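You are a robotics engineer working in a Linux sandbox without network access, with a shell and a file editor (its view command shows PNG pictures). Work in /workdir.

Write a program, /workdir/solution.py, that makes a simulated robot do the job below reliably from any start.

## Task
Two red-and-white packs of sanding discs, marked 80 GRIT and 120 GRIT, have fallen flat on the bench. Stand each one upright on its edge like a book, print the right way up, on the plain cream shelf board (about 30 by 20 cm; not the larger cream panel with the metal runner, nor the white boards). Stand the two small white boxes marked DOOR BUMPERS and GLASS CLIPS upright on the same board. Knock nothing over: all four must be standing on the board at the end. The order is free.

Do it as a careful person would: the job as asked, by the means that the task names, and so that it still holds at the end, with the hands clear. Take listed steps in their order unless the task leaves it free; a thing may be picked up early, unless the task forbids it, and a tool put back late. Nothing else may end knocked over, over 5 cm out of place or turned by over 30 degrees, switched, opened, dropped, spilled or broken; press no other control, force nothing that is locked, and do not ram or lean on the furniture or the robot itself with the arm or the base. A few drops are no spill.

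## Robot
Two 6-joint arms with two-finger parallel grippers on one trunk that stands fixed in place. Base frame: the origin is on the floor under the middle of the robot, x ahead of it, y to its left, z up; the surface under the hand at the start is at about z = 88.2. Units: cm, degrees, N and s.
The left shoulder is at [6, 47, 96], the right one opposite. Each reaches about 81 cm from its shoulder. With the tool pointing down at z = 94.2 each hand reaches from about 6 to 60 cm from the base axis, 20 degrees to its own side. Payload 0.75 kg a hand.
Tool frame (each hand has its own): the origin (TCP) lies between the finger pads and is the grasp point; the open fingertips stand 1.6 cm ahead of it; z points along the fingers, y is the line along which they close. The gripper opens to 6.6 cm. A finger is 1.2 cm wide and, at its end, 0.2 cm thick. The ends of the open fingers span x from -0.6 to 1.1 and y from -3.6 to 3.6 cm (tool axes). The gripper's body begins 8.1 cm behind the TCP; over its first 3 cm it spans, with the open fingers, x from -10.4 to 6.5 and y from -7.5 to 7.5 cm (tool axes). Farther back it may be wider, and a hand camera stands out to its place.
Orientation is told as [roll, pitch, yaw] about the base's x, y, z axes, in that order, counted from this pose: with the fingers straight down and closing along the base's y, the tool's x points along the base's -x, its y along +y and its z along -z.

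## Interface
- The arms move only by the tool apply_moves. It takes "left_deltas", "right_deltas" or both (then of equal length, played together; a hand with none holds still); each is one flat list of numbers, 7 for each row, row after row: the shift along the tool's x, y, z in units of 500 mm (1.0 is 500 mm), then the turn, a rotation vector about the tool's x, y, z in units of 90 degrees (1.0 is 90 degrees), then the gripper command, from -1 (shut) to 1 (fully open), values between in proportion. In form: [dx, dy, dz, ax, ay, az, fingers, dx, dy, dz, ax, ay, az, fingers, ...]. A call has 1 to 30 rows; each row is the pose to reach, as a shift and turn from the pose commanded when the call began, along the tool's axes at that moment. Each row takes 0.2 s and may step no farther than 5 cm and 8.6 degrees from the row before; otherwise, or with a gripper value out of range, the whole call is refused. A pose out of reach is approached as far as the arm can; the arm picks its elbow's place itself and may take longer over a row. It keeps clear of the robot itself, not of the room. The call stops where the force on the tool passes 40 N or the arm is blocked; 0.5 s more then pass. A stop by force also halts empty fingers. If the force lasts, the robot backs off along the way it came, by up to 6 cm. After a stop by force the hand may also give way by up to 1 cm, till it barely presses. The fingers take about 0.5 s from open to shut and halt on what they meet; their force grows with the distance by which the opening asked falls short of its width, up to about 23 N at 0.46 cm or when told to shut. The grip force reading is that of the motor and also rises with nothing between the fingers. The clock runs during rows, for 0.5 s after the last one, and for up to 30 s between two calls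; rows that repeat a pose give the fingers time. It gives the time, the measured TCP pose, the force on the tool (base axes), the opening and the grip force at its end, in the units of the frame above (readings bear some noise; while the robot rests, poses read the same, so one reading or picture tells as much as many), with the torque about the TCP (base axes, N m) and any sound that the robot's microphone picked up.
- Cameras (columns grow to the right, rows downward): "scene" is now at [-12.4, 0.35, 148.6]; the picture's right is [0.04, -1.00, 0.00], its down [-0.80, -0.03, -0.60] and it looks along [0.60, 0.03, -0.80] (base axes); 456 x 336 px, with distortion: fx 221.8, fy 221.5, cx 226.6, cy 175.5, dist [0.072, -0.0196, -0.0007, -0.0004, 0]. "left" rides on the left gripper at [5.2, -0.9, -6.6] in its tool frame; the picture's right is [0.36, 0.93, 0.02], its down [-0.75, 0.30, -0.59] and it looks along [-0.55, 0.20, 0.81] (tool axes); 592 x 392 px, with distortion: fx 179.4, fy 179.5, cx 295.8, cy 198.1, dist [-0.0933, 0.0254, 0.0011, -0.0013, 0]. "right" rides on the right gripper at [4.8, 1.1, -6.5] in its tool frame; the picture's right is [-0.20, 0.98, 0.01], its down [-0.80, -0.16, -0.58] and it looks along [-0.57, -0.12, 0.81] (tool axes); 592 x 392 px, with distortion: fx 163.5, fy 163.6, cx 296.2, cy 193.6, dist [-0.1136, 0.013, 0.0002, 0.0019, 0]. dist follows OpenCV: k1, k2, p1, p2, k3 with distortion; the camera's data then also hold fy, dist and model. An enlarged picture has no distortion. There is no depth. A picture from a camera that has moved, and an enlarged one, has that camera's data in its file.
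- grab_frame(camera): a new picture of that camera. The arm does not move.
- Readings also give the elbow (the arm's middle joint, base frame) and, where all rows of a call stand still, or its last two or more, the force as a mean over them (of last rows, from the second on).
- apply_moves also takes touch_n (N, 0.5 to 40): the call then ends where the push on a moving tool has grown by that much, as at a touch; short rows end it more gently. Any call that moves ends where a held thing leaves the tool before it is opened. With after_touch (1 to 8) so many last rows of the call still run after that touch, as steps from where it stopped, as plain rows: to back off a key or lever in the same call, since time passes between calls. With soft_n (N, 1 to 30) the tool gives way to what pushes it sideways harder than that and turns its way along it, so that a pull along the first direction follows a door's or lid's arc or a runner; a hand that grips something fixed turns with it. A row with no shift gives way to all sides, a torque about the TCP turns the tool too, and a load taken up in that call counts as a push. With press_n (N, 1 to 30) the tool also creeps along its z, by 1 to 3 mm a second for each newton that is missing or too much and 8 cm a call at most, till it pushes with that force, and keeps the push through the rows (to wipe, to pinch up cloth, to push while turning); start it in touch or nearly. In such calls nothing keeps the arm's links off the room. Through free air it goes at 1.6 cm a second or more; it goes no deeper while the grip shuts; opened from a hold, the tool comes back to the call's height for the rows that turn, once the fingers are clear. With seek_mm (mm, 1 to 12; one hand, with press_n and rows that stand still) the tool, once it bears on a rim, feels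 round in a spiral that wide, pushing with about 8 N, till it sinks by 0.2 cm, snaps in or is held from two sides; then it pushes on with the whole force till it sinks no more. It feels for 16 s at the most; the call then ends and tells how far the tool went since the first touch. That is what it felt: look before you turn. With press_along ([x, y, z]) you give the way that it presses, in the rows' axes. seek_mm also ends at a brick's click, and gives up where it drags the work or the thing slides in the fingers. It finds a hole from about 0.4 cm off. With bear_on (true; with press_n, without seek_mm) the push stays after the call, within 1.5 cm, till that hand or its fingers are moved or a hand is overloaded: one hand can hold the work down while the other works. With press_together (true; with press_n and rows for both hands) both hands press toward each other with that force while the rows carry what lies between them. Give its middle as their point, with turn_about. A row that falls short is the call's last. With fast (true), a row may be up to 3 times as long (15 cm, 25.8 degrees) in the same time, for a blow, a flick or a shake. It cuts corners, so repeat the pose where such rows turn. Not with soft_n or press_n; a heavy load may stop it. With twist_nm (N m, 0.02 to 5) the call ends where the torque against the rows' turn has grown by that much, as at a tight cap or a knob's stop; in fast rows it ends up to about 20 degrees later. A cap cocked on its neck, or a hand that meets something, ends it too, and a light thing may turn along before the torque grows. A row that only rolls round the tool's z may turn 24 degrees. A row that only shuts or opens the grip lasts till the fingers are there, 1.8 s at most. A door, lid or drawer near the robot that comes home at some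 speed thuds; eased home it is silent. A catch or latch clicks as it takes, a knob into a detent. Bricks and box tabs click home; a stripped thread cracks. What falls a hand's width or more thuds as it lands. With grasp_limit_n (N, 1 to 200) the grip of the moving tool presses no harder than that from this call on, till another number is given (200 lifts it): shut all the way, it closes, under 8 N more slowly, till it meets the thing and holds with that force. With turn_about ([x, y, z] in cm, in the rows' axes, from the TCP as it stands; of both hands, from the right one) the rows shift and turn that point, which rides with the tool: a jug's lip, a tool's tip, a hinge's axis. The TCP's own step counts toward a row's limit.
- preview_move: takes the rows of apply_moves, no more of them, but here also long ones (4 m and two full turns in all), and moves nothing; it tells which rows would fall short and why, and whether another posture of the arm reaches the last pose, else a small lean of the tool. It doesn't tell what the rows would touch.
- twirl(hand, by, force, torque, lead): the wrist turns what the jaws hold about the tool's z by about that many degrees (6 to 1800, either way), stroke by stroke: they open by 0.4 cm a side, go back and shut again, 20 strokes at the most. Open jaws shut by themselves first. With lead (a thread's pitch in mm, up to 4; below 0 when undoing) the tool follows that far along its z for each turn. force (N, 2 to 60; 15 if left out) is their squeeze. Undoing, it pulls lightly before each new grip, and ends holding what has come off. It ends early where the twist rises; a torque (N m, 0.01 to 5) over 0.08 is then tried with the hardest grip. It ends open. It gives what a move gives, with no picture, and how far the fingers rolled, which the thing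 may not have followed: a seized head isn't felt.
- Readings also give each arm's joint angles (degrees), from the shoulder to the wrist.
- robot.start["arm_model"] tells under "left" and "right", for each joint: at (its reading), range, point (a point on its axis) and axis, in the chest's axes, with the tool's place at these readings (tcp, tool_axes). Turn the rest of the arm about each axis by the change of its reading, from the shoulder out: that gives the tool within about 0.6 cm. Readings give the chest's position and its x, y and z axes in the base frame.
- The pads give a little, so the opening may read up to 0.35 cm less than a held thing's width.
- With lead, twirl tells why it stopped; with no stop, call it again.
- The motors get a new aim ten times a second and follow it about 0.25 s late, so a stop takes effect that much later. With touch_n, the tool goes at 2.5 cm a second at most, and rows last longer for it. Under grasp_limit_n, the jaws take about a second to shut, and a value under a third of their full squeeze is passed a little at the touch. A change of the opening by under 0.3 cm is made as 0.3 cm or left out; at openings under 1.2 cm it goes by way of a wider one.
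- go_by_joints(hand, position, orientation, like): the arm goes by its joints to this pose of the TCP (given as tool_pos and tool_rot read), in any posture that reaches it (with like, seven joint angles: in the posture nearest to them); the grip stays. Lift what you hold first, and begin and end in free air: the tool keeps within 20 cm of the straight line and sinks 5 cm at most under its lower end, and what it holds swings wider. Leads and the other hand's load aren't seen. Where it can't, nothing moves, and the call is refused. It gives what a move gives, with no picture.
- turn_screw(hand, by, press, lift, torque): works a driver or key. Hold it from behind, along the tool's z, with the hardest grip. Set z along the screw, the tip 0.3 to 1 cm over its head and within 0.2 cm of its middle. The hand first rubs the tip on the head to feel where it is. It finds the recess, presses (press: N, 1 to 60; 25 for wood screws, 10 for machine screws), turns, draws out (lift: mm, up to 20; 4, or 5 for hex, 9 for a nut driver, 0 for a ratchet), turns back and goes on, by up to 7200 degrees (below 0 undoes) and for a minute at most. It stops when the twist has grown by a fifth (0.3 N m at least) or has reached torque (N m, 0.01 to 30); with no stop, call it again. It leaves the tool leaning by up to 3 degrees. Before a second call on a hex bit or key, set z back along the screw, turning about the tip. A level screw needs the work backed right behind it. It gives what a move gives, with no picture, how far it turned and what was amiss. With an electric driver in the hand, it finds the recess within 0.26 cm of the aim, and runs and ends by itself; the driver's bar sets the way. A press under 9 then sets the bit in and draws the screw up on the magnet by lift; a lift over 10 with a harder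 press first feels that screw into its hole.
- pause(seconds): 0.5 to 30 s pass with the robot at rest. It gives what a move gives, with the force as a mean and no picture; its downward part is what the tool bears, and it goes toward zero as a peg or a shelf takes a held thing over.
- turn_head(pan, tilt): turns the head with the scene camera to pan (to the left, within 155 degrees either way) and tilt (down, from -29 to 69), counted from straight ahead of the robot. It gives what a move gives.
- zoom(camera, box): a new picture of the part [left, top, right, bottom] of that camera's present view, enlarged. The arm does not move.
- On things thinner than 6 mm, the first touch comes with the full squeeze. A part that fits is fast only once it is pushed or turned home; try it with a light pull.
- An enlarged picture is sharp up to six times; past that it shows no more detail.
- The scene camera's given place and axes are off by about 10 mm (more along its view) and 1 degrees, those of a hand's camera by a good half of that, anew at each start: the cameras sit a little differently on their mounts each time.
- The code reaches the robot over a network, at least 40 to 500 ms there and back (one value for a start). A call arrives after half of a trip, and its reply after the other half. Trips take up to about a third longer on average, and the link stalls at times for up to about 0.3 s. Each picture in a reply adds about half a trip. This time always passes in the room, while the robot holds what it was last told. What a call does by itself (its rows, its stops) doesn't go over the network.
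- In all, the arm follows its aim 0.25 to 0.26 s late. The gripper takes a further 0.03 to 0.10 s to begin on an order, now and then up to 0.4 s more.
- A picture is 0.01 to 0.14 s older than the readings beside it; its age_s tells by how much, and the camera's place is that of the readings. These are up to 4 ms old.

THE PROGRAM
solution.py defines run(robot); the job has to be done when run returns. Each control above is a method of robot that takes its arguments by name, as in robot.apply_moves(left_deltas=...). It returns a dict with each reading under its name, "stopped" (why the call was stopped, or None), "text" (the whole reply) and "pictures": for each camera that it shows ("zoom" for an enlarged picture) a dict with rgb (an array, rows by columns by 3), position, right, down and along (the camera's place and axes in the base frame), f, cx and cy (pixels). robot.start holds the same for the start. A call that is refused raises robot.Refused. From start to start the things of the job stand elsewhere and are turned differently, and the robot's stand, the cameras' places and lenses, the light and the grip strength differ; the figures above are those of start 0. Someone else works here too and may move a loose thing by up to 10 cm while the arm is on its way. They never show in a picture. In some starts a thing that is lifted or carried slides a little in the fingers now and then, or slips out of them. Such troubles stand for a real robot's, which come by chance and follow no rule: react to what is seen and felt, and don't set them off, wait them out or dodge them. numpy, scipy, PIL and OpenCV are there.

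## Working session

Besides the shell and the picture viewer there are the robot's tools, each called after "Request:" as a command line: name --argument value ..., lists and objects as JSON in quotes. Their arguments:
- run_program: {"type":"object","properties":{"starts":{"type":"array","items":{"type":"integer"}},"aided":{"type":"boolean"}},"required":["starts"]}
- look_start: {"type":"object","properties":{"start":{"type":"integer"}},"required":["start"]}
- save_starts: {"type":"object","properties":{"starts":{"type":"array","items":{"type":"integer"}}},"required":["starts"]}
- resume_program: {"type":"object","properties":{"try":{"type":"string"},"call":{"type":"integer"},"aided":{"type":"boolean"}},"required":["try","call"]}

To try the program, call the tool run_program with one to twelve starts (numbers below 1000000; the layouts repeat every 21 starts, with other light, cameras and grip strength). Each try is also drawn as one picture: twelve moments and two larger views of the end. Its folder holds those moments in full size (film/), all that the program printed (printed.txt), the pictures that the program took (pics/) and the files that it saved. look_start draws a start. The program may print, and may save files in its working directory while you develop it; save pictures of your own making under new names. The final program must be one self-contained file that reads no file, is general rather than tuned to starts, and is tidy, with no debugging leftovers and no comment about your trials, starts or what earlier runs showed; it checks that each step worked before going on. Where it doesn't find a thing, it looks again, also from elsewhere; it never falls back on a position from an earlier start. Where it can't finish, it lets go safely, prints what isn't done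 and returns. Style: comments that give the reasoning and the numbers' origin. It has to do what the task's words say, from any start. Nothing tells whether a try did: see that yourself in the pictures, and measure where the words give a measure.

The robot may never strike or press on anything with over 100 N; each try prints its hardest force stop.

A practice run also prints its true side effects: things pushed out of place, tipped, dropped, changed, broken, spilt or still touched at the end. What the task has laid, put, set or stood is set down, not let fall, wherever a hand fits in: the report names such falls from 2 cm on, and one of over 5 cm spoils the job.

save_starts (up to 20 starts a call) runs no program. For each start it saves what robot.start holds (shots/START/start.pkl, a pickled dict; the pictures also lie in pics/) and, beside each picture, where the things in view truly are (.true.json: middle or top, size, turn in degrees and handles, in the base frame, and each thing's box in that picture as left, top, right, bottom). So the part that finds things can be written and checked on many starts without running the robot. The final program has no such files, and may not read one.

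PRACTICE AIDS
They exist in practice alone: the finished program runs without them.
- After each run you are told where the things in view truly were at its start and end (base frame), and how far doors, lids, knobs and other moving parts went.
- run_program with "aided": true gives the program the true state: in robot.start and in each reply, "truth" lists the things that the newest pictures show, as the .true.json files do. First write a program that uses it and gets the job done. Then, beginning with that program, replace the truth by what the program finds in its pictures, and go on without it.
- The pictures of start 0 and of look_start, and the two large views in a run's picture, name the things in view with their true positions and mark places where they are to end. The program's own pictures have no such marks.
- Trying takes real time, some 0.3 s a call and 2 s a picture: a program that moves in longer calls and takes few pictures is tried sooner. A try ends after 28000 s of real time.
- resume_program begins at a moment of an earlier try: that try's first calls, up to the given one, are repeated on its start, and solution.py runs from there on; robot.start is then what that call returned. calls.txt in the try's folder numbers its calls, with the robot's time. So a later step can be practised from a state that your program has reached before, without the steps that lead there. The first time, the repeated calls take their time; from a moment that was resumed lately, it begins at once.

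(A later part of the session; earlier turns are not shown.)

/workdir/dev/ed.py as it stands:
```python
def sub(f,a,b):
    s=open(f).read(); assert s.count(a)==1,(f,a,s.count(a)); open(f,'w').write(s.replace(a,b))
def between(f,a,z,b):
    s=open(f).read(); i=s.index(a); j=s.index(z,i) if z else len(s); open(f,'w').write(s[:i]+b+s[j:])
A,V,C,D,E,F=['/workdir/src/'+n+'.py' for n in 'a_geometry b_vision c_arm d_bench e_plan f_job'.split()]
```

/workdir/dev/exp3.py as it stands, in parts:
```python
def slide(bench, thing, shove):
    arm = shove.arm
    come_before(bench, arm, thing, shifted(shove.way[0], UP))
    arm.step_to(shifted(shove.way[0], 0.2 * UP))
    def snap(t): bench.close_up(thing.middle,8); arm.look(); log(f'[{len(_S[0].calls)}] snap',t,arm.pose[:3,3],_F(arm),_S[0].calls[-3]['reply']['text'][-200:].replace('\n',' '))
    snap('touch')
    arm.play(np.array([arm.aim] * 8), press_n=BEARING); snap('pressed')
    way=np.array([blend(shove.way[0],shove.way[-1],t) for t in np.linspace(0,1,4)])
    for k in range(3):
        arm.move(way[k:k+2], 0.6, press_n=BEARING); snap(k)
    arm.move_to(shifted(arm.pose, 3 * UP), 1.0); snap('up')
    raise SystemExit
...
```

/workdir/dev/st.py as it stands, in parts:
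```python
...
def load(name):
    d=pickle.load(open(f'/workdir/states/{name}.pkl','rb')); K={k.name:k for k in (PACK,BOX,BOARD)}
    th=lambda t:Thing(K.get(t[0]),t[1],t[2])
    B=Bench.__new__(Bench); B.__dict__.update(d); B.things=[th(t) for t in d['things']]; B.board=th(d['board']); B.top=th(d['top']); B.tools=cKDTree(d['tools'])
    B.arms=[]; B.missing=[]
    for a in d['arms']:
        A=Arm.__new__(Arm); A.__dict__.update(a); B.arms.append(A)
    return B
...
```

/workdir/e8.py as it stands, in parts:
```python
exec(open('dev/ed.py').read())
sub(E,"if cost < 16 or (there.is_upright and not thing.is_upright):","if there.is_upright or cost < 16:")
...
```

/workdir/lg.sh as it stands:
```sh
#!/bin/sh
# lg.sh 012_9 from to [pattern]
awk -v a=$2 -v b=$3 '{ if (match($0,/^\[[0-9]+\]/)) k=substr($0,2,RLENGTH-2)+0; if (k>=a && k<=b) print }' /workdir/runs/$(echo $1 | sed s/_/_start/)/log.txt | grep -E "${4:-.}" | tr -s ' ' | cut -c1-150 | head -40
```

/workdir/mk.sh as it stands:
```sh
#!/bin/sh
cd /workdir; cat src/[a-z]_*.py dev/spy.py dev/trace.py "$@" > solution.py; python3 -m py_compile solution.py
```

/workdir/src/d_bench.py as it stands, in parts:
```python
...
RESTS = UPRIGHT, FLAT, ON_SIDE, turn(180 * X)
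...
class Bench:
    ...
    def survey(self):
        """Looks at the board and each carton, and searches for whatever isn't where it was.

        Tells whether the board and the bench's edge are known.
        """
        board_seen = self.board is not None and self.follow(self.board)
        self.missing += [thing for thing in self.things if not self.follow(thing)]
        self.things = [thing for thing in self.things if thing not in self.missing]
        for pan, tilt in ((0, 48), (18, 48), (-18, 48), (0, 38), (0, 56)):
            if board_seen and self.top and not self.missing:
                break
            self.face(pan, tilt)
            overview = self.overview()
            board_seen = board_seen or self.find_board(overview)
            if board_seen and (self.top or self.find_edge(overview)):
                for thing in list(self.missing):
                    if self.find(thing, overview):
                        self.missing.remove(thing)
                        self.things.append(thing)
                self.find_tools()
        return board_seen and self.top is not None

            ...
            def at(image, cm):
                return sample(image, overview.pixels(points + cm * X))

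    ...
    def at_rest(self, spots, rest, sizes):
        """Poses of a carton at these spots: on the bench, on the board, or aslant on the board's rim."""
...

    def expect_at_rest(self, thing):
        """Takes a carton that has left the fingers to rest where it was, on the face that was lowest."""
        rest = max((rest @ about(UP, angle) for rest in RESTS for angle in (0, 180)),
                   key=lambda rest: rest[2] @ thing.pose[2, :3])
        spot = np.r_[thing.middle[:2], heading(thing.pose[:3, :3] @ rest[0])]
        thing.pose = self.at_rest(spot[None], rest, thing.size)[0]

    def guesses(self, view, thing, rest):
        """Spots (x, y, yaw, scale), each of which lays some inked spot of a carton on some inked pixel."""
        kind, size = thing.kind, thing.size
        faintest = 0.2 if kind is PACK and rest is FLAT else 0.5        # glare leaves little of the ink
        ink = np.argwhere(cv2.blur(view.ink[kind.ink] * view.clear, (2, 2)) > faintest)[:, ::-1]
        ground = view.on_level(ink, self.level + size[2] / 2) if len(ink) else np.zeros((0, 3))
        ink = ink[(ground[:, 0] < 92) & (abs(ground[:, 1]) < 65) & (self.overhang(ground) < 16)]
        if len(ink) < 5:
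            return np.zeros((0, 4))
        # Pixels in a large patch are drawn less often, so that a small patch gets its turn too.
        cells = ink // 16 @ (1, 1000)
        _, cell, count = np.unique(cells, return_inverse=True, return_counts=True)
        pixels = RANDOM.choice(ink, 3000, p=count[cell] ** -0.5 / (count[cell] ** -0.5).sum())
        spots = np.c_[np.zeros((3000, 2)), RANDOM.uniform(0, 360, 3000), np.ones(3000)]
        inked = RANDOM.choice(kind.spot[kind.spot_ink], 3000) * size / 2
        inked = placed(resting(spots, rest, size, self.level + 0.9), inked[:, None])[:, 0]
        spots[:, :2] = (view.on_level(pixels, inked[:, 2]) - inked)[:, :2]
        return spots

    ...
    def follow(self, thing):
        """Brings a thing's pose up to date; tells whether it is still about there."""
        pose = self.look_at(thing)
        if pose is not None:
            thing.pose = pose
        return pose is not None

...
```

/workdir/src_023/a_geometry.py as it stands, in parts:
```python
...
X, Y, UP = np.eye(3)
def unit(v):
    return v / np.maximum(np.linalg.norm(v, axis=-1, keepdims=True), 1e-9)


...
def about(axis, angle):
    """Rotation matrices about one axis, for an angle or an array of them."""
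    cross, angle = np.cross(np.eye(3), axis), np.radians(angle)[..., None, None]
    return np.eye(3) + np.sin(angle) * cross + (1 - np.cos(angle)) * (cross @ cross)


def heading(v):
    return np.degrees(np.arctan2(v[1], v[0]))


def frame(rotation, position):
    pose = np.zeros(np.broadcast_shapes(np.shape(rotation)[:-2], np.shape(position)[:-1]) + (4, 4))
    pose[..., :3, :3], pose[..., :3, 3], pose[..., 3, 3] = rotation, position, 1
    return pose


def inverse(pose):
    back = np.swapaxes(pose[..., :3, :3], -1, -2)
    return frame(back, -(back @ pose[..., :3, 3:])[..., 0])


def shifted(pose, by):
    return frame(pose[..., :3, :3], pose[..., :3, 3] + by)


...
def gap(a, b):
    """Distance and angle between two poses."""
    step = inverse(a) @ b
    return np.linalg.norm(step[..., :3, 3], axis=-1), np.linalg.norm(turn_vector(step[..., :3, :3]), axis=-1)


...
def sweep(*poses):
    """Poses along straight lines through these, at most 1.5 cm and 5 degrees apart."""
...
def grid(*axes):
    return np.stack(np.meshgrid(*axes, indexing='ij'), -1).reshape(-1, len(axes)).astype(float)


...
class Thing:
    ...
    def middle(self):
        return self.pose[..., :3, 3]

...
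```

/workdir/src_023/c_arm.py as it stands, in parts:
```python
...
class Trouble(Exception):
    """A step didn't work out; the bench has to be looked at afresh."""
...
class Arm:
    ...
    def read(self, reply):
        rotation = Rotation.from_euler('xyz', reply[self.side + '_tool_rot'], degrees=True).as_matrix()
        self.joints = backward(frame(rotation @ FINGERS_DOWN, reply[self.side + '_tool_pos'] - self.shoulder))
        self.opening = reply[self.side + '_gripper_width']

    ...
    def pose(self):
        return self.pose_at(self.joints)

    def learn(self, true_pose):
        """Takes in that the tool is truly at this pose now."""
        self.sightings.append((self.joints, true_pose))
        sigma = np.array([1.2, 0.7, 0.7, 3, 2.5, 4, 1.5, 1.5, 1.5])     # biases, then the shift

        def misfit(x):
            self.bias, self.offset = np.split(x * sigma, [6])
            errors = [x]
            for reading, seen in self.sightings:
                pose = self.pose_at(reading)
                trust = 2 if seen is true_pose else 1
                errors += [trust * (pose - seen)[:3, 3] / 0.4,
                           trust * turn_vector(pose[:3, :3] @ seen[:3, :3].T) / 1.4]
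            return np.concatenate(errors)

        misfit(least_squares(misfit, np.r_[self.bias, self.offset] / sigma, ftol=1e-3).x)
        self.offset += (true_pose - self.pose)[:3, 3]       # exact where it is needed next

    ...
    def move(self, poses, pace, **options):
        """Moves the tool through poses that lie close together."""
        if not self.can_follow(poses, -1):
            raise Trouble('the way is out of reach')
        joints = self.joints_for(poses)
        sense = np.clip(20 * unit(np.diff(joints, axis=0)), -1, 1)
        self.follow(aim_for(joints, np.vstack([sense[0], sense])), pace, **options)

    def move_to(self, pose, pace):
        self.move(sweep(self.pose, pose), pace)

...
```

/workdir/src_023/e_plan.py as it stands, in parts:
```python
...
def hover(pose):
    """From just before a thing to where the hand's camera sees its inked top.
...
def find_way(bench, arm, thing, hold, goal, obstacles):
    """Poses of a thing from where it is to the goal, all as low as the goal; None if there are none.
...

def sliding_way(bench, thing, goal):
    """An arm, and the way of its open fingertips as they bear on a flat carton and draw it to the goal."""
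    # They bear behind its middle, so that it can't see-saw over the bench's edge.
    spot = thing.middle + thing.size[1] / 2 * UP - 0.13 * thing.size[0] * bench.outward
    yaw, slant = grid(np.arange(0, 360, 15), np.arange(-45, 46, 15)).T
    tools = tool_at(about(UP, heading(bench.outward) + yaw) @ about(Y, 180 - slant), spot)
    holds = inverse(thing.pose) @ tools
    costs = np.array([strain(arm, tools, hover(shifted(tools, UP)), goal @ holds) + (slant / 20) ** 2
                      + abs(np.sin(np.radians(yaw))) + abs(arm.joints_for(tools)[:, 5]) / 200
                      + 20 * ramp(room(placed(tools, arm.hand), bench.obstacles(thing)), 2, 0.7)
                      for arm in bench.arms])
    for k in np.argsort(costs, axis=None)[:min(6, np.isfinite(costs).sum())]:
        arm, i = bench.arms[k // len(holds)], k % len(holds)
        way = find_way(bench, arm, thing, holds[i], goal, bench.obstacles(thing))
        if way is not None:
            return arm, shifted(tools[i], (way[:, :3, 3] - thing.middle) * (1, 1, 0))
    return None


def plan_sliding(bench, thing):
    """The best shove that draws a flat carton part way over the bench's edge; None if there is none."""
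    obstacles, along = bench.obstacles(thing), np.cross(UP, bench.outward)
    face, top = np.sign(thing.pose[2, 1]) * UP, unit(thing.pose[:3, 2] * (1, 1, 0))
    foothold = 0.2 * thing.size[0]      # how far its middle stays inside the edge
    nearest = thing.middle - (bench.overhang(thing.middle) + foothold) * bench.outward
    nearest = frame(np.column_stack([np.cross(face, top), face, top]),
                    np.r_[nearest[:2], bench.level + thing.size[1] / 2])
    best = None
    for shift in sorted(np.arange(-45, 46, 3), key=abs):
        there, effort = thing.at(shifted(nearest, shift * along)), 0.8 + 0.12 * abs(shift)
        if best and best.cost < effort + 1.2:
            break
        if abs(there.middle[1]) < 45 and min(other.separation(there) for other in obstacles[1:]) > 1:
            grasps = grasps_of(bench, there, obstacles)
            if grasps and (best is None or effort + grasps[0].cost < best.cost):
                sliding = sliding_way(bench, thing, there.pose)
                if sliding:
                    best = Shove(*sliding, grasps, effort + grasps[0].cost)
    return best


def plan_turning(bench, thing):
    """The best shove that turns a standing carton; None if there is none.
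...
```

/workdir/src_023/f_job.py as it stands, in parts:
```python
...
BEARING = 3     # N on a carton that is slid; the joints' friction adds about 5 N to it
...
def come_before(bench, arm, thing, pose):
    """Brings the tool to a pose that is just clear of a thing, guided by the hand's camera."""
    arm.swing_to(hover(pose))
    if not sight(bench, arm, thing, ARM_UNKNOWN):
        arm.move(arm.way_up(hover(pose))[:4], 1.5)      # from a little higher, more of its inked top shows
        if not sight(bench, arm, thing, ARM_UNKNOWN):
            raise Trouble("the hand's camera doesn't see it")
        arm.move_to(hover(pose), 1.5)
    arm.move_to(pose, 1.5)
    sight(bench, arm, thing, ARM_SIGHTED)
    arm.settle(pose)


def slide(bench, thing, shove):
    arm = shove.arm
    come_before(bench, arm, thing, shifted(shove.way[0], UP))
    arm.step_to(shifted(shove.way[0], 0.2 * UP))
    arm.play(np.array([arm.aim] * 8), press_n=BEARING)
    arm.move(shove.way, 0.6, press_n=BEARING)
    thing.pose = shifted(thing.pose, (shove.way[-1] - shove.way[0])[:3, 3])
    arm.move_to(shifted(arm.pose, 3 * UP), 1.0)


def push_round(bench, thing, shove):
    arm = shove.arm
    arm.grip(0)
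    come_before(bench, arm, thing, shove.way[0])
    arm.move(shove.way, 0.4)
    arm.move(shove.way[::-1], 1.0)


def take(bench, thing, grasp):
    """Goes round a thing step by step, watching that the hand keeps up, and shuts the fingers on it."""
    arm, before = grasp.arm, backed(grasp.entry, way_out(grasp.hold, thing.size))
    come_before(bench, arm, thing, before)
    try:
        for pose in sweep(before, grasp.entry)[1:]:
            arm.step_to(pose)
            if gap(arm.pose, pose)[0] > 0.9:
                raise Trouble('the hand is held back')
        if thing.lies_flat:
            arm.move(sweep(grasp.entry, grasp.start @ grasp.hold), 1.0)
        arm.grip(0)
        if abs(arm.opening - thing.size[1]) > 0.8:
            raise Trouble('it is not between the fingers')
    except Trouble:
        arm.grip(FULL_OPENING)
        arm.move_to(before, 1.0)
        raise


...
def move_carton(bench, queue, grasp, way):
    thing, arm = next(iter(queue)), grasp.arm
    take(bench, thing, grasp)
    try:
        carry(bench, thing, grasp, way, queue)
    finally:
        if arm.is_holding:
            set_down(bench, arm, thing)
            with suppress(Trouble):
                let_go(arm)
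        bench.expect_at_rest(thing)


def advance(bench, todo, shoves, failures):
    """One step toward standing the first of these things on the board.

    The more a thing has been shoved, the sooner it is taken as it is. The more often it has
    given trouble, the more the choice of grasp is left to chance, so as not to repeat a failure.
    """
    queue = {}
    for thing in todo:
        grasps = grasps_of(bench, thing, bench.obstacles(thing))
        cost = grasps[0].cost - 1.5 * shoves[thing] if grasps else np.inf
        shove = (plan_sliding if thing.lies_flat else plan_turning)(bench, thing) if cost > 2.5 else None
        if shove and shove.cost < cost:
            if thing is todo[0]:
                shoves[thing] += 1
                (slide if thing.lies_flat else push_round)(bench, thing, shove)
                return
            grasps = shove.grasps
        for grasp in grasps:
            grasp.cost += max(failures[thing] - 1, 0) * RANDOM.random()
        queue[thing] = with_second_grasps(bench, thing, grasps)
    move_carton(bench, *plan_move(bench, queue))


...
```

```bash
cd /workdir && cp -r src src_025 && cat > e1.py <<'EOF'
exec(open('dev/ed.py').read())
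sub(F,'''            raise Trouble("the hand's camera doesn't see it")
        arm.move_to(hover(pose), 1.5)
    arm.move_to(pose, 1.5)
''','''            raise Trouble("the hand's camera doesn't see it")
    arm.move(sweep(arm.pose, hover(pose), pose), 1.5)       # the arm's error is made good before it comes near
''')
sub(C,'''        self.sightings.append((self.joints, true_pose))
''','''        self.sightings = self.sightings[-7:] + [(self.joints, true_pose)]       # so a false one doesn't last
''')
between(D,'    def expect_at_rest(self, thing):','    def guesses(','''    def settled(self, thing):
        """The pose in which a carton would rest where it is, on the face that is lowest."""
        rest = max((rest @ about(UP, angle) for rest in RESTS for angle in (0, 180)),
                   key=lambda rest: rest[2] @ thing.pose[2, :3])
        spot = np.r_[thing.middle[:2], heading(thing.pose[:3, :3] @ rest[0])]
        return self.at_rest(spot[None], rest, thing.size)[0]

''')
sub(F,'bench.expect_at_rest(thing)','thing.pose = bench.settled(thing)')
sub(D,'''        self.missing += [thing for thing in self.things if not self.follow(thing)]
''','''        # Flat and aslant look much alike, so a tilt that doesn't suit the place shows a false fit.
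        self.missing += [thing for thing in self.things
                         if not self.follow(thing) or gap(thing.pose, self.settled(thing))[1] > 6]
''')
sub(F,'''    thing.pose = shifted(thing.pose, (shove.way[-1] - shove.way[0])[:3, 3])
''','''    thing.pose = bench.settled(thing.at(shifted(thing.pose, (shove.way[-1] - shove.way[0])[:3, 3])))
''')
sub(E,'def sliding_way(bench, thing, goal):','def sliding_way(bench, thing, goal, tries):')
sub(E,'''    # They bear behind its middle, so that it can't see-saw over the bench's edge.
    spot = thing.middle + thing.size[1] / 2 * UP - 0.13 * thing.size[0] * bench.outward
''','''    # They bear behind its middle, so that it can't see-saw over the bench's edge. If it has stuck, they
    # bear farther back, and so more nearly abreast: that takes the load off its leading edge.
    up, stuck = np.sign(thing.pose[2, 1]) * thing.pose[:3, 1], min(tries, 2)
    back = unit(bench.outward @ up * up - bench.outward)
    spot = thing.middle + thing.size[1] / 2 * up + (0.13 + 0.11 * stuck) * thing.size[0] * back
''')
sub(E,"+ abs(np.sin(np.radians(yaw))) + abs(","+ (1 + 4 * stuck) * abs(np.sin(np.radians(yaw))) + abs(")
sub(E,'def plan_sliding(bench, thing):','def plan_sliding(bench, thing, tries):')
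sub(E,'sliding_way(bench, thing, there.pose)','sliding_way(bench, thing, there.pose, tries)')
sub(F,'''        shove = (plan_sliding if thing.lies_flat else plan_turning)(bench, thing) if cost > 2.5 else None
''','''        shove = cost > 2.5 and (plan_sliding(bench, thing, shoves[thing]) if thing.lies_flat
                                else plan_turning(bench, thing))
''')
EOF
python3 e1.py; grep -n "expect_at_rest\|plan_sliding\|sliding_way" -r dev/*.py t33.py | grep -v resume.py | cut -c1-150; wc -c dev/spy.py dev/trace.py; cut -c1-220 dev/trace.py | head -60
```

```text
1569 dev/spy.py
2969 dev/trace.py
4538 total
import time as _t
def _f(v):
    if isinstance(v,Thing): return f"<{v.kind.name[:5] if v.kind else ''} {_f(v.pose)}>"
    if isinstance(v,np.ndarray) and v.shape==(4,4): return f"{v[:3,3]} yaw {heading(v[:3,0]):.1f} up {v[2,:3]}"
    if isinstance(v,np.ndarray) and v.size>8: return f"arr{v.shape}"
    if isinstance(v,Grasp):
        d=v.hold[:3,2]; return f"<{v.arm.side} slant {np.degrees(np.arctan2(d[0],-d[2])):.0f} tip {placed(v.hold,TIP[None])[0,::2]} pitch {np.degrees(np.arcsin(np.clip(v.start[2,2],-1,1))):.0f} cost {v.cost:.1f}>"
    if isinstance(v,Shove): return f'<{v.arm.side} {(v.way[-1]-v.way[0])[:3,3]} cost {v.cost:.1f}>'
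    if isinstance(v,Arm): return v.side
    if isinstance(v,(list,tuple)): return '('+', '.join(_f(x) for x in v[:4])+')'
    if isinstance(v,(float,np.floating)): return f'{v:.2f}'
    if isinstance(v,(Bench,View,Choices)): return ''
    if isinstance(v,Kind): return v.name[:5]
    return str(v)
_S=[None]
def _F(a): return _S[0].calls[-1]['reply'].get(a.side+'_force')
def _wrap(owner,name,pre=False,post=None):
    if not (name in owner if isinstance(owner,dict) else hasattr(owner,name)): return
    f=owner[name] if isinstance(owner,dict) else getattr(owner,name)
    def g(*a,**k):
        if pre: log(f'[{len(_S[0].calls)}] >',name,*[_f(x) for x in a])
        try: r=f(*a,**k)
        except Trouble as e:
            if not getattr(e,'told',0): e.told=1; log(f'[{len(_S[0].calls)}] TROUBLE in',name,e)
            raise
        if post: log(f'[{len(_S[0].calls)}]  ',name,post(r,*a))
        return r
    if isinstance(owner,dict): owner[name]=g
    else: setattr(owner,name,g)
def _d(p,q): return f"{(p-q)[:3,3]} {turn_vector(p[:3,:3]@q[:3,:3].T).round(1)}"
for _n in ('slide','take','push_round','set_down'): _wrap(globals(),_n,True)
for _n in ('sight','come_before','advance'): _wrap(globals(),_n)
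for _n in ('plan_placing','plan_standing_nearby'): _wrap(globals(),_n,post=lambda r,*a:_f(r))
_wrap(globals(),'fit_near',post=lambda r,v,t,s,p:f"{'hand' if v.clear.shape[1]>500 else 'scene'} {t.kind.name[:5]} {sys._getframe(2).f_code.co_name}/{sys._getframe(3).f_code.co_name} support {r[1]:.2f} {_d(r[0],t.pose)}"
FITS=[]
def _keep(v,t,s,p,r): FITS.append((len(_S[0].calls),v.clear.shape[1]>500,t.kind.name,t.size,t.pose,s,p,r)); return ''
_wrap(globals(),'fit_mount',post=lambda r,*a:f"{r[1]:.2f}")
for _n in ('find','find_board','find_edge'): _wrap(Bench,_n,post=lambda r,b,t,*a:_f(r)+(_f(t)+str(t.size) if r and isinstance(t,Thing) else ''))
_wrap(Arm,'move',post=lambda r,a,P,*x:f"{_d(a.pose,P[-1])} F {_F(a)} w {a.opening} q {a.joints.round()}")
_wrap(Arm,'step_to',post=lambda r,a,P,*x:f"{_d(a.pose,P)} F {_F(a)} w {a.opening} z {a.pose[2,3]:.2f}")
_wrap(Arm,'grip',post=lambda r,a,*x:f"F {_F(a)} w {a.opening}")
_wrap(Arm,'play')
work=run
def run(robot):
    _S[0]=robot=Spy(robot); t=_t.time()
    try: work(robot)
    finally: robot.save(); log('real',_t.time()-t,'cpu',_t.process_time())
```

```bash
cd /workdir && ./mk.sh dev/resume.py && echo ok
```

```text
ok
```

Request:
resume_program --try "023_start2102" --call 97

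```text
start 2102: the program ran to its end; ended at 1222 s after 535 calls; force stops 0; side effects: kit box tipped; picture: runs/026_start2102/film.png
truly, at the start (base frame, cm): sanding disc pack middle [36.6, 20.0, 89.5], turned -89.0 degrees; adjustable shelf middle [51.8, -9.9, 89.0], turned -86.0 degrees; sanding disc pack middle [41.6, -34.6, 89.5], turned -84.0 degrees; hardware kit box middle [56.9, -33.8, 93.6], turned -155.0 degrees; hardware kit box middle [69.5, 13.5, 93.6], turned 13.0 degrees
truly, at the end (base frame, cm): sanding disc pack middle [49.9, 1.6, 96.4], turned 3.0 degrees; adjustable shelf middle [51.9, -9.9, 89.0], turned -86.0 degrees; sanding disc pack middle [52.8, -12.4, 96.4], turned 4.0 degrees; hardware kit box middle [36.0, 0.9, 90.6], turned -172.0 degrees; hardware kit box middle [54.9, -3.7, 95.4], turned 5.0 degrees; cordless drill direction switch middle [64.3, 50.5, 111.2], turned to -25.0 degrees (shut -25.0, open 25.0); carpenter pencil middle [32.3, 72.0, 88.4], turned 96.0 degrees; bar pull middle [38.3, 72.7, 88.6], turned -84.0 degrees; cordless drill middle [71.4, 50.8, 101.7], turned 2.0 degrees; cordless drill trigger middle [68.5, 50.7, 102.9], slid to -0.0 (shut 0.0, open 0.8); battery pack middle [66.9, 50.7, 90.6], turned 2.0 degrees; battery pack middle [60.0, 85.0, 103.1], turned -164.0 degrees; cabinet knob middle [65.6, -61.5, 89.5], turned -131.0 degrees
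truly, parts that move: cordless drill direction switch turns from -25 (shut) to 25 (open) degrees: -25 at the start, -25 to -25 on the way, -25 at the end; front hinge plate screw slides from 0 (shut) to 12 (open) mm: 0 at the start, 0 to 0 on the way, 0 at the end; hinge mounting plate slides from 0 (shut) to 12 (open) mm: -0 at the start, -0 to -0 on the way, -0 at the end; back hinge plate screw slides from 0 (shut) to 12 (open) mm: 0 at the start, 0 to 0 on the way, 0 at the end; impact driver direction switch turns from -25 (shut) to 25 (open) degrees: -25 at the start, -25 to -25 on the way, -25 at the end; impact driver trigger slides from 0 (shut) to 8 (open) mm: -0 at the start, -0 to -0 on the way, -0 at the end; cordless drill trigger slides from 0 (shut) to 8 (open) mm: -0 at the start, -0 to -0 on the way, -0 at the end; drawer runner rail slides from 0 (shut) to 12 (open) mm: -0 at the start, -0 to -0 on the way, -0 at the end
Trouble with a small box: it has been moved. Looking again.
Trouble with a small box: it has been moved. Looking again.
Trouble with a small box: it has been moved. Looking again.
Trouble with a small box: it has been moved. Looking again.
Trouble with a small box: it has been moved. Looking again.
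Trouble with a small box: it has been moved. Looking again.
Trouble with a small box: it has been moved. Looking again.
Trouble with a small box: the way is out of reach. Looking again.
Not done: a small box is not standing on the board.
```

```bash
cd /workdir && ./lg.sh 026_2102 0 600 '> slide|> take|TROUBLE'
```

```text
[11] > slide <small [38.79 -3.06 91.76] yaw -175.7 up [-0.26 0.97 0. ]> <right [-2.88 -0.35 0. ] cost 5.3>
[32] > slide <small [38.11 -2.99 91.59] yaw -175.8 up [-0.23 0.97 -0. ]> <right [-2.21 -0.27 0. ] cost 5.3>
[56] > slide <small [38.12 0.58 91.66] yaw -175.5 up [-0.24 0.97 0.01]> <right [-2.65 -0.32 0. ] cost 5.3>
[75] > slide <small [37.05 1.84 90.6 ] yaw -176.5 up [ 0. 1. -0.]> <right [-1.75 -0.21 0. ] cost 5.3>
[94] > slide <small [37.01 1.83 90.6 ] yaw -176.3 up [-0. 1. -0.]> <right [-1.7 -0.21 0. ] cost 5.3>
[113] > slide <small [36.97 1.84 90.6 ] yaw -175.5 up [-0. 1. -0.]> <right [-1.66 -0.2 0. ] cost 5.3>
[116] TROUBLE in sight it has been moved
[123] > slide <small [36.93 1.78 90.68] yaw -175.8 up [-0. 1. -0.03]> <right [-1.62 -0.2 0. ] cost 5.3>
[126] TROUBLE in sight it has been moved
[133] > slide <small [36.97 1.79 90.68] yaw -175.8 up [-0.01 1. -0.02]> <right [-1.65 -0.2 0. ] cost 5.3>
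[136] TROUBLE in sight it has been moved
[143] > slide <small [36.92 1.78 90.69] yaw -175.9 up [-0. 1. -0.03]> <right [-1.6 -0.19 0. ] cost 5.3>
[149] TROUBLE in sight it has been moved
[156] > slide <small [36.92 1.8 90.83] yaw -175.7 up [-0.02 1. -0.03]> <right [-1.61 -0.19 0. ] cost 5.3>
[159] TROUBLE in sight it has been moved
[166] > slide <pack [ 42.27 -33.53 89.45] yaw -83.2 up [ 0. 1. -0.]> <right [-1.94 -0.23 0. ] cost 2.5>
[187] > take <pack [ 40.99 -33.63 89.47] yaw -82.1 up [ 0. 1. -0.]> <right slant 35 tip [0. 4.15] pitch 12 cost 2.6>
[224] > slide <pack [36.8 21.19 89.47] yaw -88.7 up [ 0. 1. -0.]> <left [-3.08 -0.37 0. ] cost 2.2>
[244] > take <pack [34.58 20.85 89.45] yaw -88.6 up [-0. 1. -0.]> <left slant -7 tip [0. 4.17] pitch 12 cost 2.0>
[282] > take <small [54.97 2.36 95.34] yaw -175.5 up [-0. -0.01 1. ]> <right slant -49 tip [2.91 3.04] pitch 90 cost 8.3>
[320] > take <pack [40.42 20.68 94.68] yaw 45.8 up [ 0. -0. 1.]> <right slant 63 tip [-2.35 1.57] pitch 90 cost 4.4>
[358] > slide <small [37.41 1.99 91.56] yaw -174.2 up [-0.22 0.98 0.01]> <right [-2.12 -0.26 0. ] cost 5.3>
[377] > slide <small [36.9 1.84 90.6 ] yaw -174.4 up [-0. 1. -0.]> <right [-1.6 -0.19 0. ] cost 5.3>
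[384] TROUBLE in sight it has been moved
[392] > slide <small [36.65 1.73 90.8 ] yaw -175.1 up [ 0.01 1. -0.04]> <right [-1.34 -0.16 0. ] cost 5.3>
[411] > slide <small [36.28 1.88 90.6 ] yaw -174.7 up [-0. 1. -0.]> <right [-0.99 -0.12 0. ] cost 5.3>
[429] > take <small [35.59 1.84 90.6 ] yaw -174.0 up [-0. 1. -0.]> <right slant -91 tip [2.87 2.24] pitch -0 cost 8.1>
[433] TROUBLE in sight it has been moved
[441] > take <small [35.59 1.84 90.6 ] yaw -174.1 up [-0. 1. -0.]> <right slant -91 tip [2.87 2.24] pitch -0 cost 8.1>
[445] TROUBLE in move the way is out of reach
[461] > slide <small [36.01 1.91 90.74] yaw -173.8 up [-0.09 1. -0.01]> <right [-0.72 -0.09 0. ] cost 5.3>
[479] > slide <small [36.5 2.11 90.6 ] yaw -172.3 up [ 0. 1. -0.]> <right [-1.24 -0.15 0. ] cost 5.1>
[498] > slide <small [36.45 2.1 90.6 ] yaw -172.2 up [ 0. 1. -0.]> <right [-1.18 -0.14 0. ] cost 5.1>
[516] > slide <small [36.36 2.07 90.6 ] yaw -171.9 up [ 0. 1. -0.]> <right [-1.09 -0.13 0. ] cost 5.1>
```

```bash
cd /workdir && ./lg.sh 026_2102 30 95
```

```text
[32] find True<small [38.11 -2.99 91.59] yaw -175.8 up [-0.23 0.97 -0. ]>[ 8.93 4.97 10.88]
[32] > slide <small [38.11 -2.99 91.59] yaw -175.8 up [-0.23 0.97 -0. ]> <right [-2.21 -0.27 0. ] cost 5.3>
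[35] fit_near hand small sight/g support 0.86 [0.06 0.1 0.07] [-0. -0.5 0.4]
[36] fit_near scene small look_at/sight support 0.86 [-0.21 0.04 0.27] [-0.3 -0.1 0. ]
[37] move [ 0.09 0.06 -0.04] [-0.1 0.1 0. ] F [1.3, 2.9, 6.1] w 6.55 q [ 57. 31. 63. -10. 76. -128.]
[38] fit_near hand small sight/g support 0.87 [ 0.04 -0.03 0. ] [1. 0.1 0.3]
[39] fit_near scene small look_at/sight support 0.91 [-0.22 0.04 0.28] [-0.2 0.2 -0.2]
[40] step_to [-0.16 -0.1 -0.22] [-0.2 0.3 -0. ] F [10.0, 17.6, 5.0] w 6.55 z 95.93
[43] move [ 0.37 0.01 -0.67] [ 1.2 -1.3 -0.4] F [-7.9, -17.2, 7.8] w 6.46 q [ 59. 27. 73. -11. 69. -124.]
[44] move [-0.08 0.01 -1.95] [ 0.3 0.1 -0.1] F [-2.3, -3.0, -8.1] w 6.55 q [ 59. 26. 72. -10. 70. -124.]
[48] fit_near scene shelf look_at/follow support 0.90 [ 0. -0. -0.] [ 0. -0. 0.]
[49] fit_near scene pack look_at/follow support 0.98 [ 0. -0. 0.] [-0. 0. -0.]
[50] fit_near scene pack look_at/follow support 0.96 [ 0. -0. -0.] [-0. -0. -0.]
[51] fit_near scene small look_at/follow support 0.98 [ 0.01 0.01 -0. ] [ 0. -0. 0.]
[52] fit_near scene small look_at/follow support 0.77 [1.72 3.66 0. ] [-0. 0. -1.1]
[56] find True<small [38.12 0.58 91.66] yaw -175.5 up [-0.24 0.97 0.01]>[ 8.93 4.97 10.88]
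[56] > slide <small [38.12 0.58 91.66] yaw -175.5 up [-0.24 0.97 0.01]> <right [-2.65 -0.32 0. ] cost 5.3>
[59] fit_near hand small sight/g support 0.94 [0.06 0.03 0.05] [-1.5 -0.3 -0.4]
[60] fit_near scene small look_at/sight support 0.69 [-0.04 -0.01 0.07] [-0.3 0.1 -0.2]
[61] move [ 0.03 -0.15 0.03] [-0. 0. 0.1] F [0.8, 2.9, 5.9] w 6.55 q [ 63. 32. 64. -25. 68. -117.]
[62] fit_near hand small sight/g support 0.91 [ 0.04 -0.17 -0.05] [ 0.9 -0. -0.2]
[63] fit_near scene small look_at/sight support 0.77 [-0.1 -0.01 0.13] [-0.2 0.2 -0.5]
[64] step_to [0.05 0.05 0.12] [-0.1 -0.1 -0.4] F [8.3, 19.1, 2.4] w 6.55 z 96.36
[66] move [-0.55 0.7 -0.63] [ 1.3 -1. 1. ] F [3.9, 20.0, 8.7] w 6.51 q [ 66. 29. 73. -27. 62. -110.]
[67] move [-0.07 0.05 -1.93] [ 0.2 0.1 -0.3] F [0.8, -1.6, -7.0] w 6.55 q [ 66. 29. 72. -27. 63. -111.]
[71] fit_near scene shelf look_at/follow support 0.95 [ 0.03 0. -0. ] [ 0. 0. -0.]
[72] fit_near scene pack look_at/follow support 0.98 [-0. 0. 0.] [-0. -0. 0.]
[73] fit_near scene pack look_at/follow support 0.95 [ 0. -0. -0.] [ 0. -0. -0.]
[74] fit_near scene small look_at/follow support 0.98 [ 0.02 0. -0. ] [ 0. -0. -0.]
[75] fit_near scene small look_at/follow support 0.74 [1.58 1.58 0. ] [-0. 0. -1.]
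[75] > slide <small [37.05 1.84 90.6 ] yaw -176.5 up [ 0. 1. -0.]> <right [-1.75 -0.21 0. ] cost 5.3>
[78] fit_near hand small sight/g support 0.86 [0.3 0.39 0.65] [ 1.4 -8.3 1.7]
[79] fit_near scene small look_at/sight support 0.75 [-0.11 -0.06 0.05] [-1.8 0.7 -0.6]
[80] move [-0.05 -0.07 0.03] [-0.1 -0.2 -0.2] F [0.5, 2.4, 5.1] w 6.55 q [ 66. 33. 67. -29. 64. -112.]
[81] fit_near hand small sight/g support 0.60 [-0. -0.21 -0.03] [-0.5 -0.8 2.2]
[82] fit_near scene small look_at/sight support 0.78 [0.23 0.18 0.16] [ 1. -3.1 1.5]
[83] step_to [0.02 0.01 0.54] [ 0.2 -0.4 0. ] F [-1.0, 8.7, 15.8] w 6.6 z 95.03
[85] move [ 0.46 -0.11 0.52] [ 0.1 -1.4 0.4] F [8.3, 17.2, 6.1] w 6.55 q [ 67. 31. 71. -31. 62. -109.]
[86] move [-0.06 0.03 -0.72] [-0.1 0.3 -0.1] F [1.0, 1.7, -7.5] w 6.55 q [ 67. 30. 68. -30. 65. -112.]
[90] fit_near scene shelf look_at/follow support 0.94 [ 0.01 0.01 -0. ] [ 0. 0. -0.]
```

```bash
cd /workdir && python3 - <<'EOF'
import pickle
C=pickle.load(open('runs/026_start2102/calls.pkl','rb'))
C=C if isinstance(C,list) else C['calls']
for k,c in enumerate(C):
    a=c.get('args',c.get('kw',{}))
    if 'press_n' in a and (k<70 or 480<k<500):
        for j in ((k-1,k) if 'press_n' not in C[k-1].get('args',C[k-1].get('kw',{})) else (k,)):
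            r=C[j]['reply']; print(j,r['clock'],r['right_tool_pos'],r['right_force'], '|', [l[:230] for l in r['text'].split('\n') if 'press' in l.lower() or 'commanded' in l] if k<25 else '')
EOF
```

```text
Traceback (most recent call last):
  File "<stdin>", line 3, in <module>
TypeError: tuple indices must be integers or slices, not str
```

```bash
cd /workdir && cut -c1-200 dev/spy.py
```

```text
import pickle, sys, traceback
np.set_printoptions(precision=2,suppress=True,linewidth=200)
LOG=open('log.txt','w')
def log(*a): print(*a,file=LOG,flush=True)
class Spy:
    def __init__(s,robot):
        s.robot=robot; s.start=robot.start; s.Refused=robot.Refused; s.calls=[]; s.truth=robot.start.get('truth',[])
    def __getattr__(s,name):
        def f(**k):
            r=getattr(s.robot,name)(**k); fr=sys._getframe(1); arm=fr.f_locals.get('self'); rows=fr.f_locals.get('rows')
            s.calls.append(dict(name=name,args=k,reply=r,side=getattr(arm,'side',None),rows=np.array(rows) if name=='apply_moves' else None,before=getattr(arm,'joints',None),aim=getattr(arm,'aim',None
              state={a:np.copy(getattr(arm,a)) for a in ('bias','offset','mount','white','correction') if hasattr(arm,a)},
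              stack=[x.name for x in traceback.extract_stack()[6:-1]]))
            if r.get('truth'): s.truth=r['truth']
            odd=[k for k in r if k not in s.start and not any(w in k for w in ('allow a turn','mean force','taken','times;','stops so far'))]
            if r['stopped'] or odd: log('  #',len(s.calls),name,r['stopped'],[(k,r[k]) for k in odd if not (r['stopped'] and k in r['stopped'])])
            return r
        return f
    def true(s,kind,p):
        T=[t for t in s.truth if ('disc' if kind is PACK else 'kit') in t['name']]
        if not T: return None
        t=min(T,key=lambda t:np.linalg.norm(p-t['centre'])); return t['centre'],t['yaw'],t['tilt']
    def save(s): pickle.dump((s.start,s.calls,FITS),open('calls.pkl','wb'))
```

```bash
cd /workdir && python3 - <<'EOF'
import pickle
C=pickle.load(open('runs/026_start2102/calls.pkl','rb'))[1]
for k,c in enumerate(C):
    a=c['args']
    if 'press_n' in a and (k<70 or 480<k<500):
        for j in ((k-1,k) if 'press_n' not in C[k-1]['args'] else (k,)):
            r=C[j]['reply']; print(j,r['clock'],r['right_tool_pos'],r['right_force'], len(C[j]['args']['right_deltas'])//7,'|', [l[:230] for l in r['text'].split('\n') if 'press' in l.lower() or 'commanded' in l] if k<25 else '')
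EOF
```

```text
17 188.7 [38.47, -3.94, 96.8] [11.9, 16.1, 7.1] 5 | []
18 191.0 [38.29, -3.81, 96.77] [7.9, 12.7, 6.1] 8 | []
19 195.7 [35.13, -3.68, 96.06] [4.6, 14.7, 6.1] 20 | []
39 228.1 [37.94, -3.98, 96.19] [10.0, 17.6, 5.0] 5 | 
40 230.5 [37.95, -3.98, 96.12] [9.4, 14.1, 7.4] 8 | 
41 237.2 [36.34, -5.2, 95.56] [-8.4, -18.0, 6.9] 30 | 
42 238.5 [36.24, -4.15, 95.54] [-7.9, -17.2, 7.8] 3 | 
63 275.5 [38.8, -0.36, 96.43] [8.3, 19.1, 2.4] 6 | 
64 277.8 [38.79, -0.41, 96.17] [5.0, 14.3, 9.1] 8 | 
65 283.1 [35.54, -0.05, 95.47] [3.9, 20.0, 8.7] 23 | 
487 1132.6 [37.91, 1.25, 94.87] [3.3, 6.8, 9.9] 6 | 
488 1134.9 [37.91, 1.26, 94.86] [2.2, 8.0, 9.3] 8 | 
489 1137.0 [37.29, 1.03, 94.85] [10.6, 16.4, 7.1] 7 | 
```

```bash
cd /workdir && cat > e1.py <<'EOF'
exec(open('dev/ed.py').read())
sub(E,'def sliding_way(bench, thing, goal, tries):','def sliding_way(bench, thing, goal):')
between(E,"    # They bear behind its middle","    yaw, slant = grid(",'''    # They bear behind its middle, so that it can't see-saw over the bench's edge.
    up = np.sign(thing.pose[2, 1]) * thing.pose[:3, 1]
    back = unit(bench.outward @ up * up - bench.outward)
    spot = thing.middle + thing.size[1] / 2 * up + 0.13 * thing.size[0] * back
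    flat = thing.at(frame(goal[:3, :3], thing.middle))      # one that is aslant on the board's rim slides off it
''')
sub(E,"holds = inverse(thing.pose) @ tools","holds = inverse(flat.pose) @ tools")
sub(E,"way = find_way(bench, arm, thing, holds[i], goal,","way = find_way(bench, arm, flat, holds[i], goal,")
sub(E,"+ (1 + 4 * stuck) * abs(np.sin(np.radians(yaw))) + abs(","+ abs(np.sin(np.radians(yaw))) + abs(")
sub(E,'def plan_sliding(bench, thing, tries):','def plan_sliding(bench, thing):')
sub(E,'sliding_way(bench, thing, there.pose, tries)','sliding_way(bench, thing, there.pose)')
sub(F,'''        shove = cost > 2.5 and (plan_sliding(bench, thing, shoves[thing]) if thing.lies_flat
                                else plan_turning(bench, thing))
''','''        shove = (plan_sliding if thing.lies_flat else plan_turning)(bench, thing) if cost > 2.5 else None
''')
sub(F,'''def slide(bench, thing, shove):
    arm = shove.arm
''','''def slide(bench, thing, shove, tries):
    """Draws a flat carton along under the fingertips. They bear harder if it has stayed behind before."""
    arm, force = shove.arm, BEARING * min(tries, 3)
''')
sub(F,"* 8), press_n=BEARING)","* 8), press_n=force)")
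sub(F,"0.6, press_n=BEARING)","0.6, press_n=force)")
sub(F,'''                (slide if thing.lies_flat else push_round)(bench, thing, shove)
''','''                if thing.lies_flat:
                    slide(bench, thing, shove, shoves[thing])
                else:
                    push_round(bench, thing, shove)
''')
EOF
python3 e1.py; ./mk.sh dev/resume.py && echo ok
```

```text
ok
```

Request:
resume_program --try "023_start2102" --call 97

```text
start 2102: the program ran to its end; ended at 1072 s after 559 calls; force stops 0; side effects: kit box tipped; picture: runs/027_start2102/film.png
truly, at the start (base frame, cm): sanding disc pack middle [36.6, 20.0, 89.5], turned -89.0 degrees; adjustable shelf middle [51.8, -9.9, 89.0], turned -86.0 degrees; sanding disc pack middle [41.6, -34.6, 89.5], turned -84.0 degrees; hardware kit box middle [56.9, -33.8, 93.6], turned -155.0 degrees; hardware kit box middle [69.5, 13.5, 93.6], turned 13.0 degrees
truly, at the end (base frame, cm): sanding disc pack middle [45.2, -5.4, 96.4], turned -85.0 degrees; adjustable shelf middle [51.9, -9.9, 89.0], turned -86.0 degrees; sanding disc pack middle [52.4, -20.9, 96.4], turned 3.0 degrees; hardware kit box middle [37.8, -4.6, 91.6], turned -176.0 degrees; hardware kit box middle [54.5, 1.0, 95.4], turned 4.0 degrees; carpenter pencil middle [32.3, 72.0, 88.4], turned 96.0 degrees; bar pull middle [38.3, 72.7, 88.6], turned -84.0 degrees; cordless drill middle [71.4, 50.8, 101.7], turned 2.0 degrees; cordless drill trigger middle [68.5, 50.7, 102.9], slid to -0.0 (shut 0.0, open 0.8); battery pack middle [66.9, 50.7, 90.6], turned 2.0 degrees; cabinet knob middle [65.6, -61.5, 89.5], turned -131.0 degrees; battery pack middle [60.0, 85.0, 103.1], turned -164.0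 degrees
truly, parts that move: cordless drill direction switch turns from -25 (shut) to 25 (open) degrees: -25 at the start, -25 to -25 on the way, -25 at the end; front hinge plate screw slides from 0 (shut) to 12 (open) mm: 0 at the start, 0 to 0 on the way, 0 at the end; hinge mounting plate slides from 0 (shut) to 12 (open) mm: -0 at the start, -0 to -0 on the way, -0 at the end; back hinge plate screw slides from 0 (shut) to 12 (open) mm: 0 at the start, 0 to 0 on the way, 0 at the end; cordless drill trigger slides from 0 (shut) to 8 (open) mm: -0 at the start, -0 to -0 on the way, -0 at the end; impact driver trigger slides from 0 (shut) to 8 (open) mm: -0 at the start, -0 to -0 on the way, -0 at the end; sander switch turns from -25 (shut) to 25 (open) degrees: -25 at the start, -25 to -25 on the way, -25 at the end; left runner screw slides from 0 (shut) to 12 (open) mm: 12 at the start, 12 to 12 on the way, 12 at the end
Not done: a small box is not standing on the board.
```

```bash
cd /workdir && ./lg.sh 027_2102 0 600 '> slide|TROUBLE' | cut -c1-100 | head -12; python3 - <<'EOF'
import pickle
C=pickle.load(open('runs/027_start2102/calls.pkl','rb'))[1]
for k,c in enumerate(C):
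    a=c['args']
    if 'press_n' in a and (k<110):
        for j in ((k-1,k) if 'press_n' not in C[k-1]['args'] else (k,)):
            r=C[j]['reply']; print(j,r['clock'],r['right_tool_pos'],r['right_force'], len(C[j]['args']['right_deltas'])//7,a['press_n'])
EOF
```

```text
[11] > slide <small [38.79 -3.06 91.76] yaw -175.7 up [-0.26 0.97 0. ]> <right [-2.88 -0.35 0. ] cos
[32] > slide <small [38.24 -3.26 91.63] yaw -175.8 up [-0.23 0.97 0. ]> <right [-2.31 -0.28 0. ] cos
[55] > slide <small [38.09 -3.41 91.66] yaw -175.7 up [-0.23 0.97 0. ]> <right [-2.14 -0.26 0. ] cos
[77] > slide <small [38.14 -3.42 91.6 ] yaw -175.8 up [-0.23 0.97 -0. ]> <right [-2.19 -0.27 0. ] co
[98] > slide <small [38.11 -3.39 91.66] yaw -175.8 up [-0.23 0.97 -0. ]> <right [-2.17 -0.26 0. ] co
[120] > slide <small [38.09 -3.37 91.66] yaw -175.8 up [-0.23 0.97 0. ]> <right [-2.15 -0.26 0. ] co
[141] > slide <small [38.09 -3.44 91.66] yaw -175.7 up [-0.23 0.97 -0. ]> <right [-2.14 -0.26 0. ] c
[162] > slide <small [38.14 -3.4 91.65] yaw -175.7 up [-0.23 0.97 -0. ]> <right [-2.19 -0.26 0. ] co
[184] > slide <small [38.12 -3.42 91.63] yaw -175.8 up [-0.23 0.97 -0. ]> <right [-2.17 -0.26 0. ] c
[205] > slide <small [38.11 -3.47 91.64] yaw -175.7 up [-0.23 0.97 -0. ]> <right [-2.15 -0.26 0. ] c
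[226] > slide <small [38.12 -3.43 91.63] yaw -175.7 up [-0.23 0.97 0. ]> <right [-2.17 -0.26 0. ] co
[248] > slide <small [38.1 -3.37 91.65] yaw -175.7 up [-0.23 0.97 0. ]> <right [-2.16 -0.26 0. ] cos
17 188.4 [38.29, -3.94, 96.37] [2.0, 7.2, 10.3] 3 3
18 190.8 [38.24, -3.83, 96.4] [-1.1, 2.2, 11.1] 8 3
19 193.7 [35.81, -4.32, 95.84] [11.0, 16.0, 5.1] 11 3
40 225.9 [37.84, -4.21, 96.45] [12.1, 18.1, 1.7] 3 6
41 228.2 [37.64, -3.86, 96.34] [7.0, 14.0, 10.0] 8 6
42 230.3 [35.87, -4.42, 95.85] [10.4, 12.6, 9.5] 7 6
62 260.5 [37.53, -4.41, 96.28] [1.2, 1.8, 6.0] 4 9
63 262.8 [37.55, -4.18, 96.17] [-5.1, -3.5, 8.9] 8 9
64 265.3 [35.88, -4.69, 95.84] [11.4, 13.1, 11.7] 9 9
83 294.4 [37.65, -4.39, 96.19] [5.8, 9.9, 10.1] 3 9
84 296.7 [37.62, -4.22, 96.19] [0.9, 6.0, 13.8] 8 9
85 299.2 [35.94, -4.7, 95.87] [10.7, 12.4, 11.7] 9 9
105 329.9 [37.73, -4.38, 96.28] [4.8, 5.3, 3.1] 3 9
106 332.2 [37.69, -4.16, 96.2] [5.6, 11.3, 12.4] 8 9
107 334.5 [35.93, -4.66, 95.86] [10.8, 12.4, 11.7] 8 9
```

```bash
cd /workdir && cat > e1.py <<'EOF'
exec(open('dev/ed.py').read())
sub(E,'def sliding_way(bench, thing, goal):','def sliding_way(bench, thing, goal, tries):')
sub(E,'''    up = np.sign(thing.pose[2, 1]) * thing.pose[:3, 1]
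''','''    up, stuck = np.sign(thing.pose[2, 1]) * thing.pose[:3, 1], min(tries, 2)
''')
sub(E,"0.13 * thing.size[0] * back","(0.13 + 0.12 * stuck) * thing.size[0] * back")
sub(E,"+ abs(np.sin(np.radians(yaw))) + abs(","+ (1 + 4 * stuck) * abs(np.sin(np.radians(yaw))) + abs(")
sub(E,'def plan_sliding(bench, thing):','def plan_sliding(bench, thing, tries):')
sub(E,'sliding_way(bench, thing, there.pose)','sliding_way(bench, thing, there.pose, tries)')
sub(F,'''        shove = (plan_sliding if thing.lies_flat else plan_turning)(bench, thing) if cost > 2.5 else None
''','''        shove = cost > 2.5 and (plan_sliding(bench, thing, shoves[thing]) if thing.lies_flat
                                else plan_turning(bench, thing))
''')
sub(F,'''    thing.pose = bench.settled(thing.at(shifted(thing.pose, (shove.way[-1] - shove.way[0])[:3, 3])))
''','''    thing.pose = shifted(thing.pose, (shove.way[-1] - shove.way[0])[:3, 3])
''')
sub(D,'''        # Flat and aslant look much alike, so a tilt that doesn't suit the place shows a false fit.
        self.missing += [thing for thing in self.things
                         if not self.follow(thing) or gap(thing.pose, self.settled(thing))[1] > 6]
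''','''        self.missing += [thing for thing in self.things if not (self.follow(thing) and self.can_rest(thing))]
''')
sub(D,'''    def guesses(self''','''    def can_rest(self, thing):
        """Whether its height and tilt suit its place. On the board, aslant and on the bench look much alike."""
        cm, degrees = gap(thing.pose, self.settled(thing))
        return cm < 0.9 and degrees < 6

    def guesses(self''')
EOF
python3 e1.py; cat > dev/exp4.py <<'EOF'
_sl=slide; _n=[0]
def slide(*a):
    _n[0]+=1
    if _n[0]>5: raise SystemExit
    _sl(*a)
_run=run
def run(robot):
    try: _run(robot)
    except SystemExit: pass
EOF
./mk.sh dev/resume.py dev/exp4.py && echo ok
```

```text
ok
```

Request:
resume_program --try "023_start2102" --call 97

```text
start 2102: the program ran to its end; ended at 340 s after 103 calls; force stops 0; side effects: kit box tipped; picture: runs/028_start2102/film.png
truly, at the start (base frame, cm): sanding disc pack middle [36.6, 20.0, 89.5], turned -89.0 degrees; adjustable shelf middle [51.8, -9.9, 89.0], turned -86.0 degrees; sanding disc pack middle [41.6, -34.6, 89.5], turned -84.0 degrees; hardware kit box middle [56.9, -33.8, 93.6], turned -155.0 degrees; hardware kit box middle [69.5, 13.5, 93.6], turned 13.0 degrees
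truly, at the end (base frame, cm): sanding disc pack middle [36.6, 20.0, 89.5], turned -89.0 degrees; adjustable shelf middle [51.9, -9.9, 89.0], turned -86.0 degrees; sanding disc pack middle [41.6, -34.6, 89.5], turned -84.0 degrees; hardware kit box middle [37.7, -3.7, 91.6], turned -176.0 degrees; hardware kit box middle [54.5, 1.0, 95.4], turned 4.0 degrees; cordless drill direction switch middle [64.3, 50.5, 111.2], turned to -25.0 degrees (shut -25.0, open 25.0); carpenter pencil middle [32.3, 72.0, 88.4], turned 96.0 degrees; bar pull middle [38.3, 72.7, 88.6], turned -84.0 degrees; cordless drill middle [71.4, 50.8, 101.7], turned 2.0 degrees; battery pack middle [66.9, 50.7, 90.6], turned 2.0 degrees; battery pack middle [60.0, 85.0, 103.1], turned -164.0 degrees; cabinet knob middle [65.6, -61.5, 89.5], turned -131.0 degrees
truly, parts that move: cordless drill direction switch turns from -25 (shut) to 25 (open) degrees: -25 at the start, -25 to -25 on the way, -25 at the end; front hinge plate screw slides from 0 (shut) to 12 (open) mm: 0 at the start, 0 to 0 on the way, 0 at the end; hinge mounting plate slides from 0 (shut) to 12 (open) mm: -0 at the start, -0 to -0 on the way, -0 at the end; back hinge plate screw slides from 0 (shut) to 12 (open) mm: 0 at the start, 0 to 0 on the way, 0 at the end; cordless drill trigger slides from 0 (shut) to 8 (open) mm: -0 at the start, -0 to -0 on the way, -0 at the end
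```

```bash
cd /workdir && ./lg.sh 028_2102 0 600 '> slide|> take|TROUBLE|find' | cut -c1-130 | head -16
```

```text
[11] find True<small [38.79 -3.06 91.76] yaw -175.7 up [-0.26 0.97 0. ]>[ 8.93 4.97 10.88]
[11] > slide <small [38.79 -3.06 91.76] yaw -175.7 up [-0.26 0.97 0. ]> <right [-2.88 -0.35 0. ] cost 5.3> 1
[28] > slide <small [37.97 -3.11 91.76] yaw -175.5 up [-0.26 0.97 0. ]> <right [-2.06 -0.25 0. ] cost 5.3> 2
[49] > slide <small [37.98 -3.19 91.76] yaw -175.5 up [-0.26 0.97 0. ]> <right [-2.06 -0.25 0. ] cost 5.3> 3
[66] > slide <small [37.93 -2.87 91.76] yaw -175.5 up [-0.26 0.97 0. ]> <right [-2.05 -0.25 0. ] cost 5.3> 4
[83] > slide <small [37.89 -2.37 91.76] yaw -175.4 up [-0.25 0.97 0. ]> <right [-2.07 -0.25 0. ] cost 5.3> 5
```

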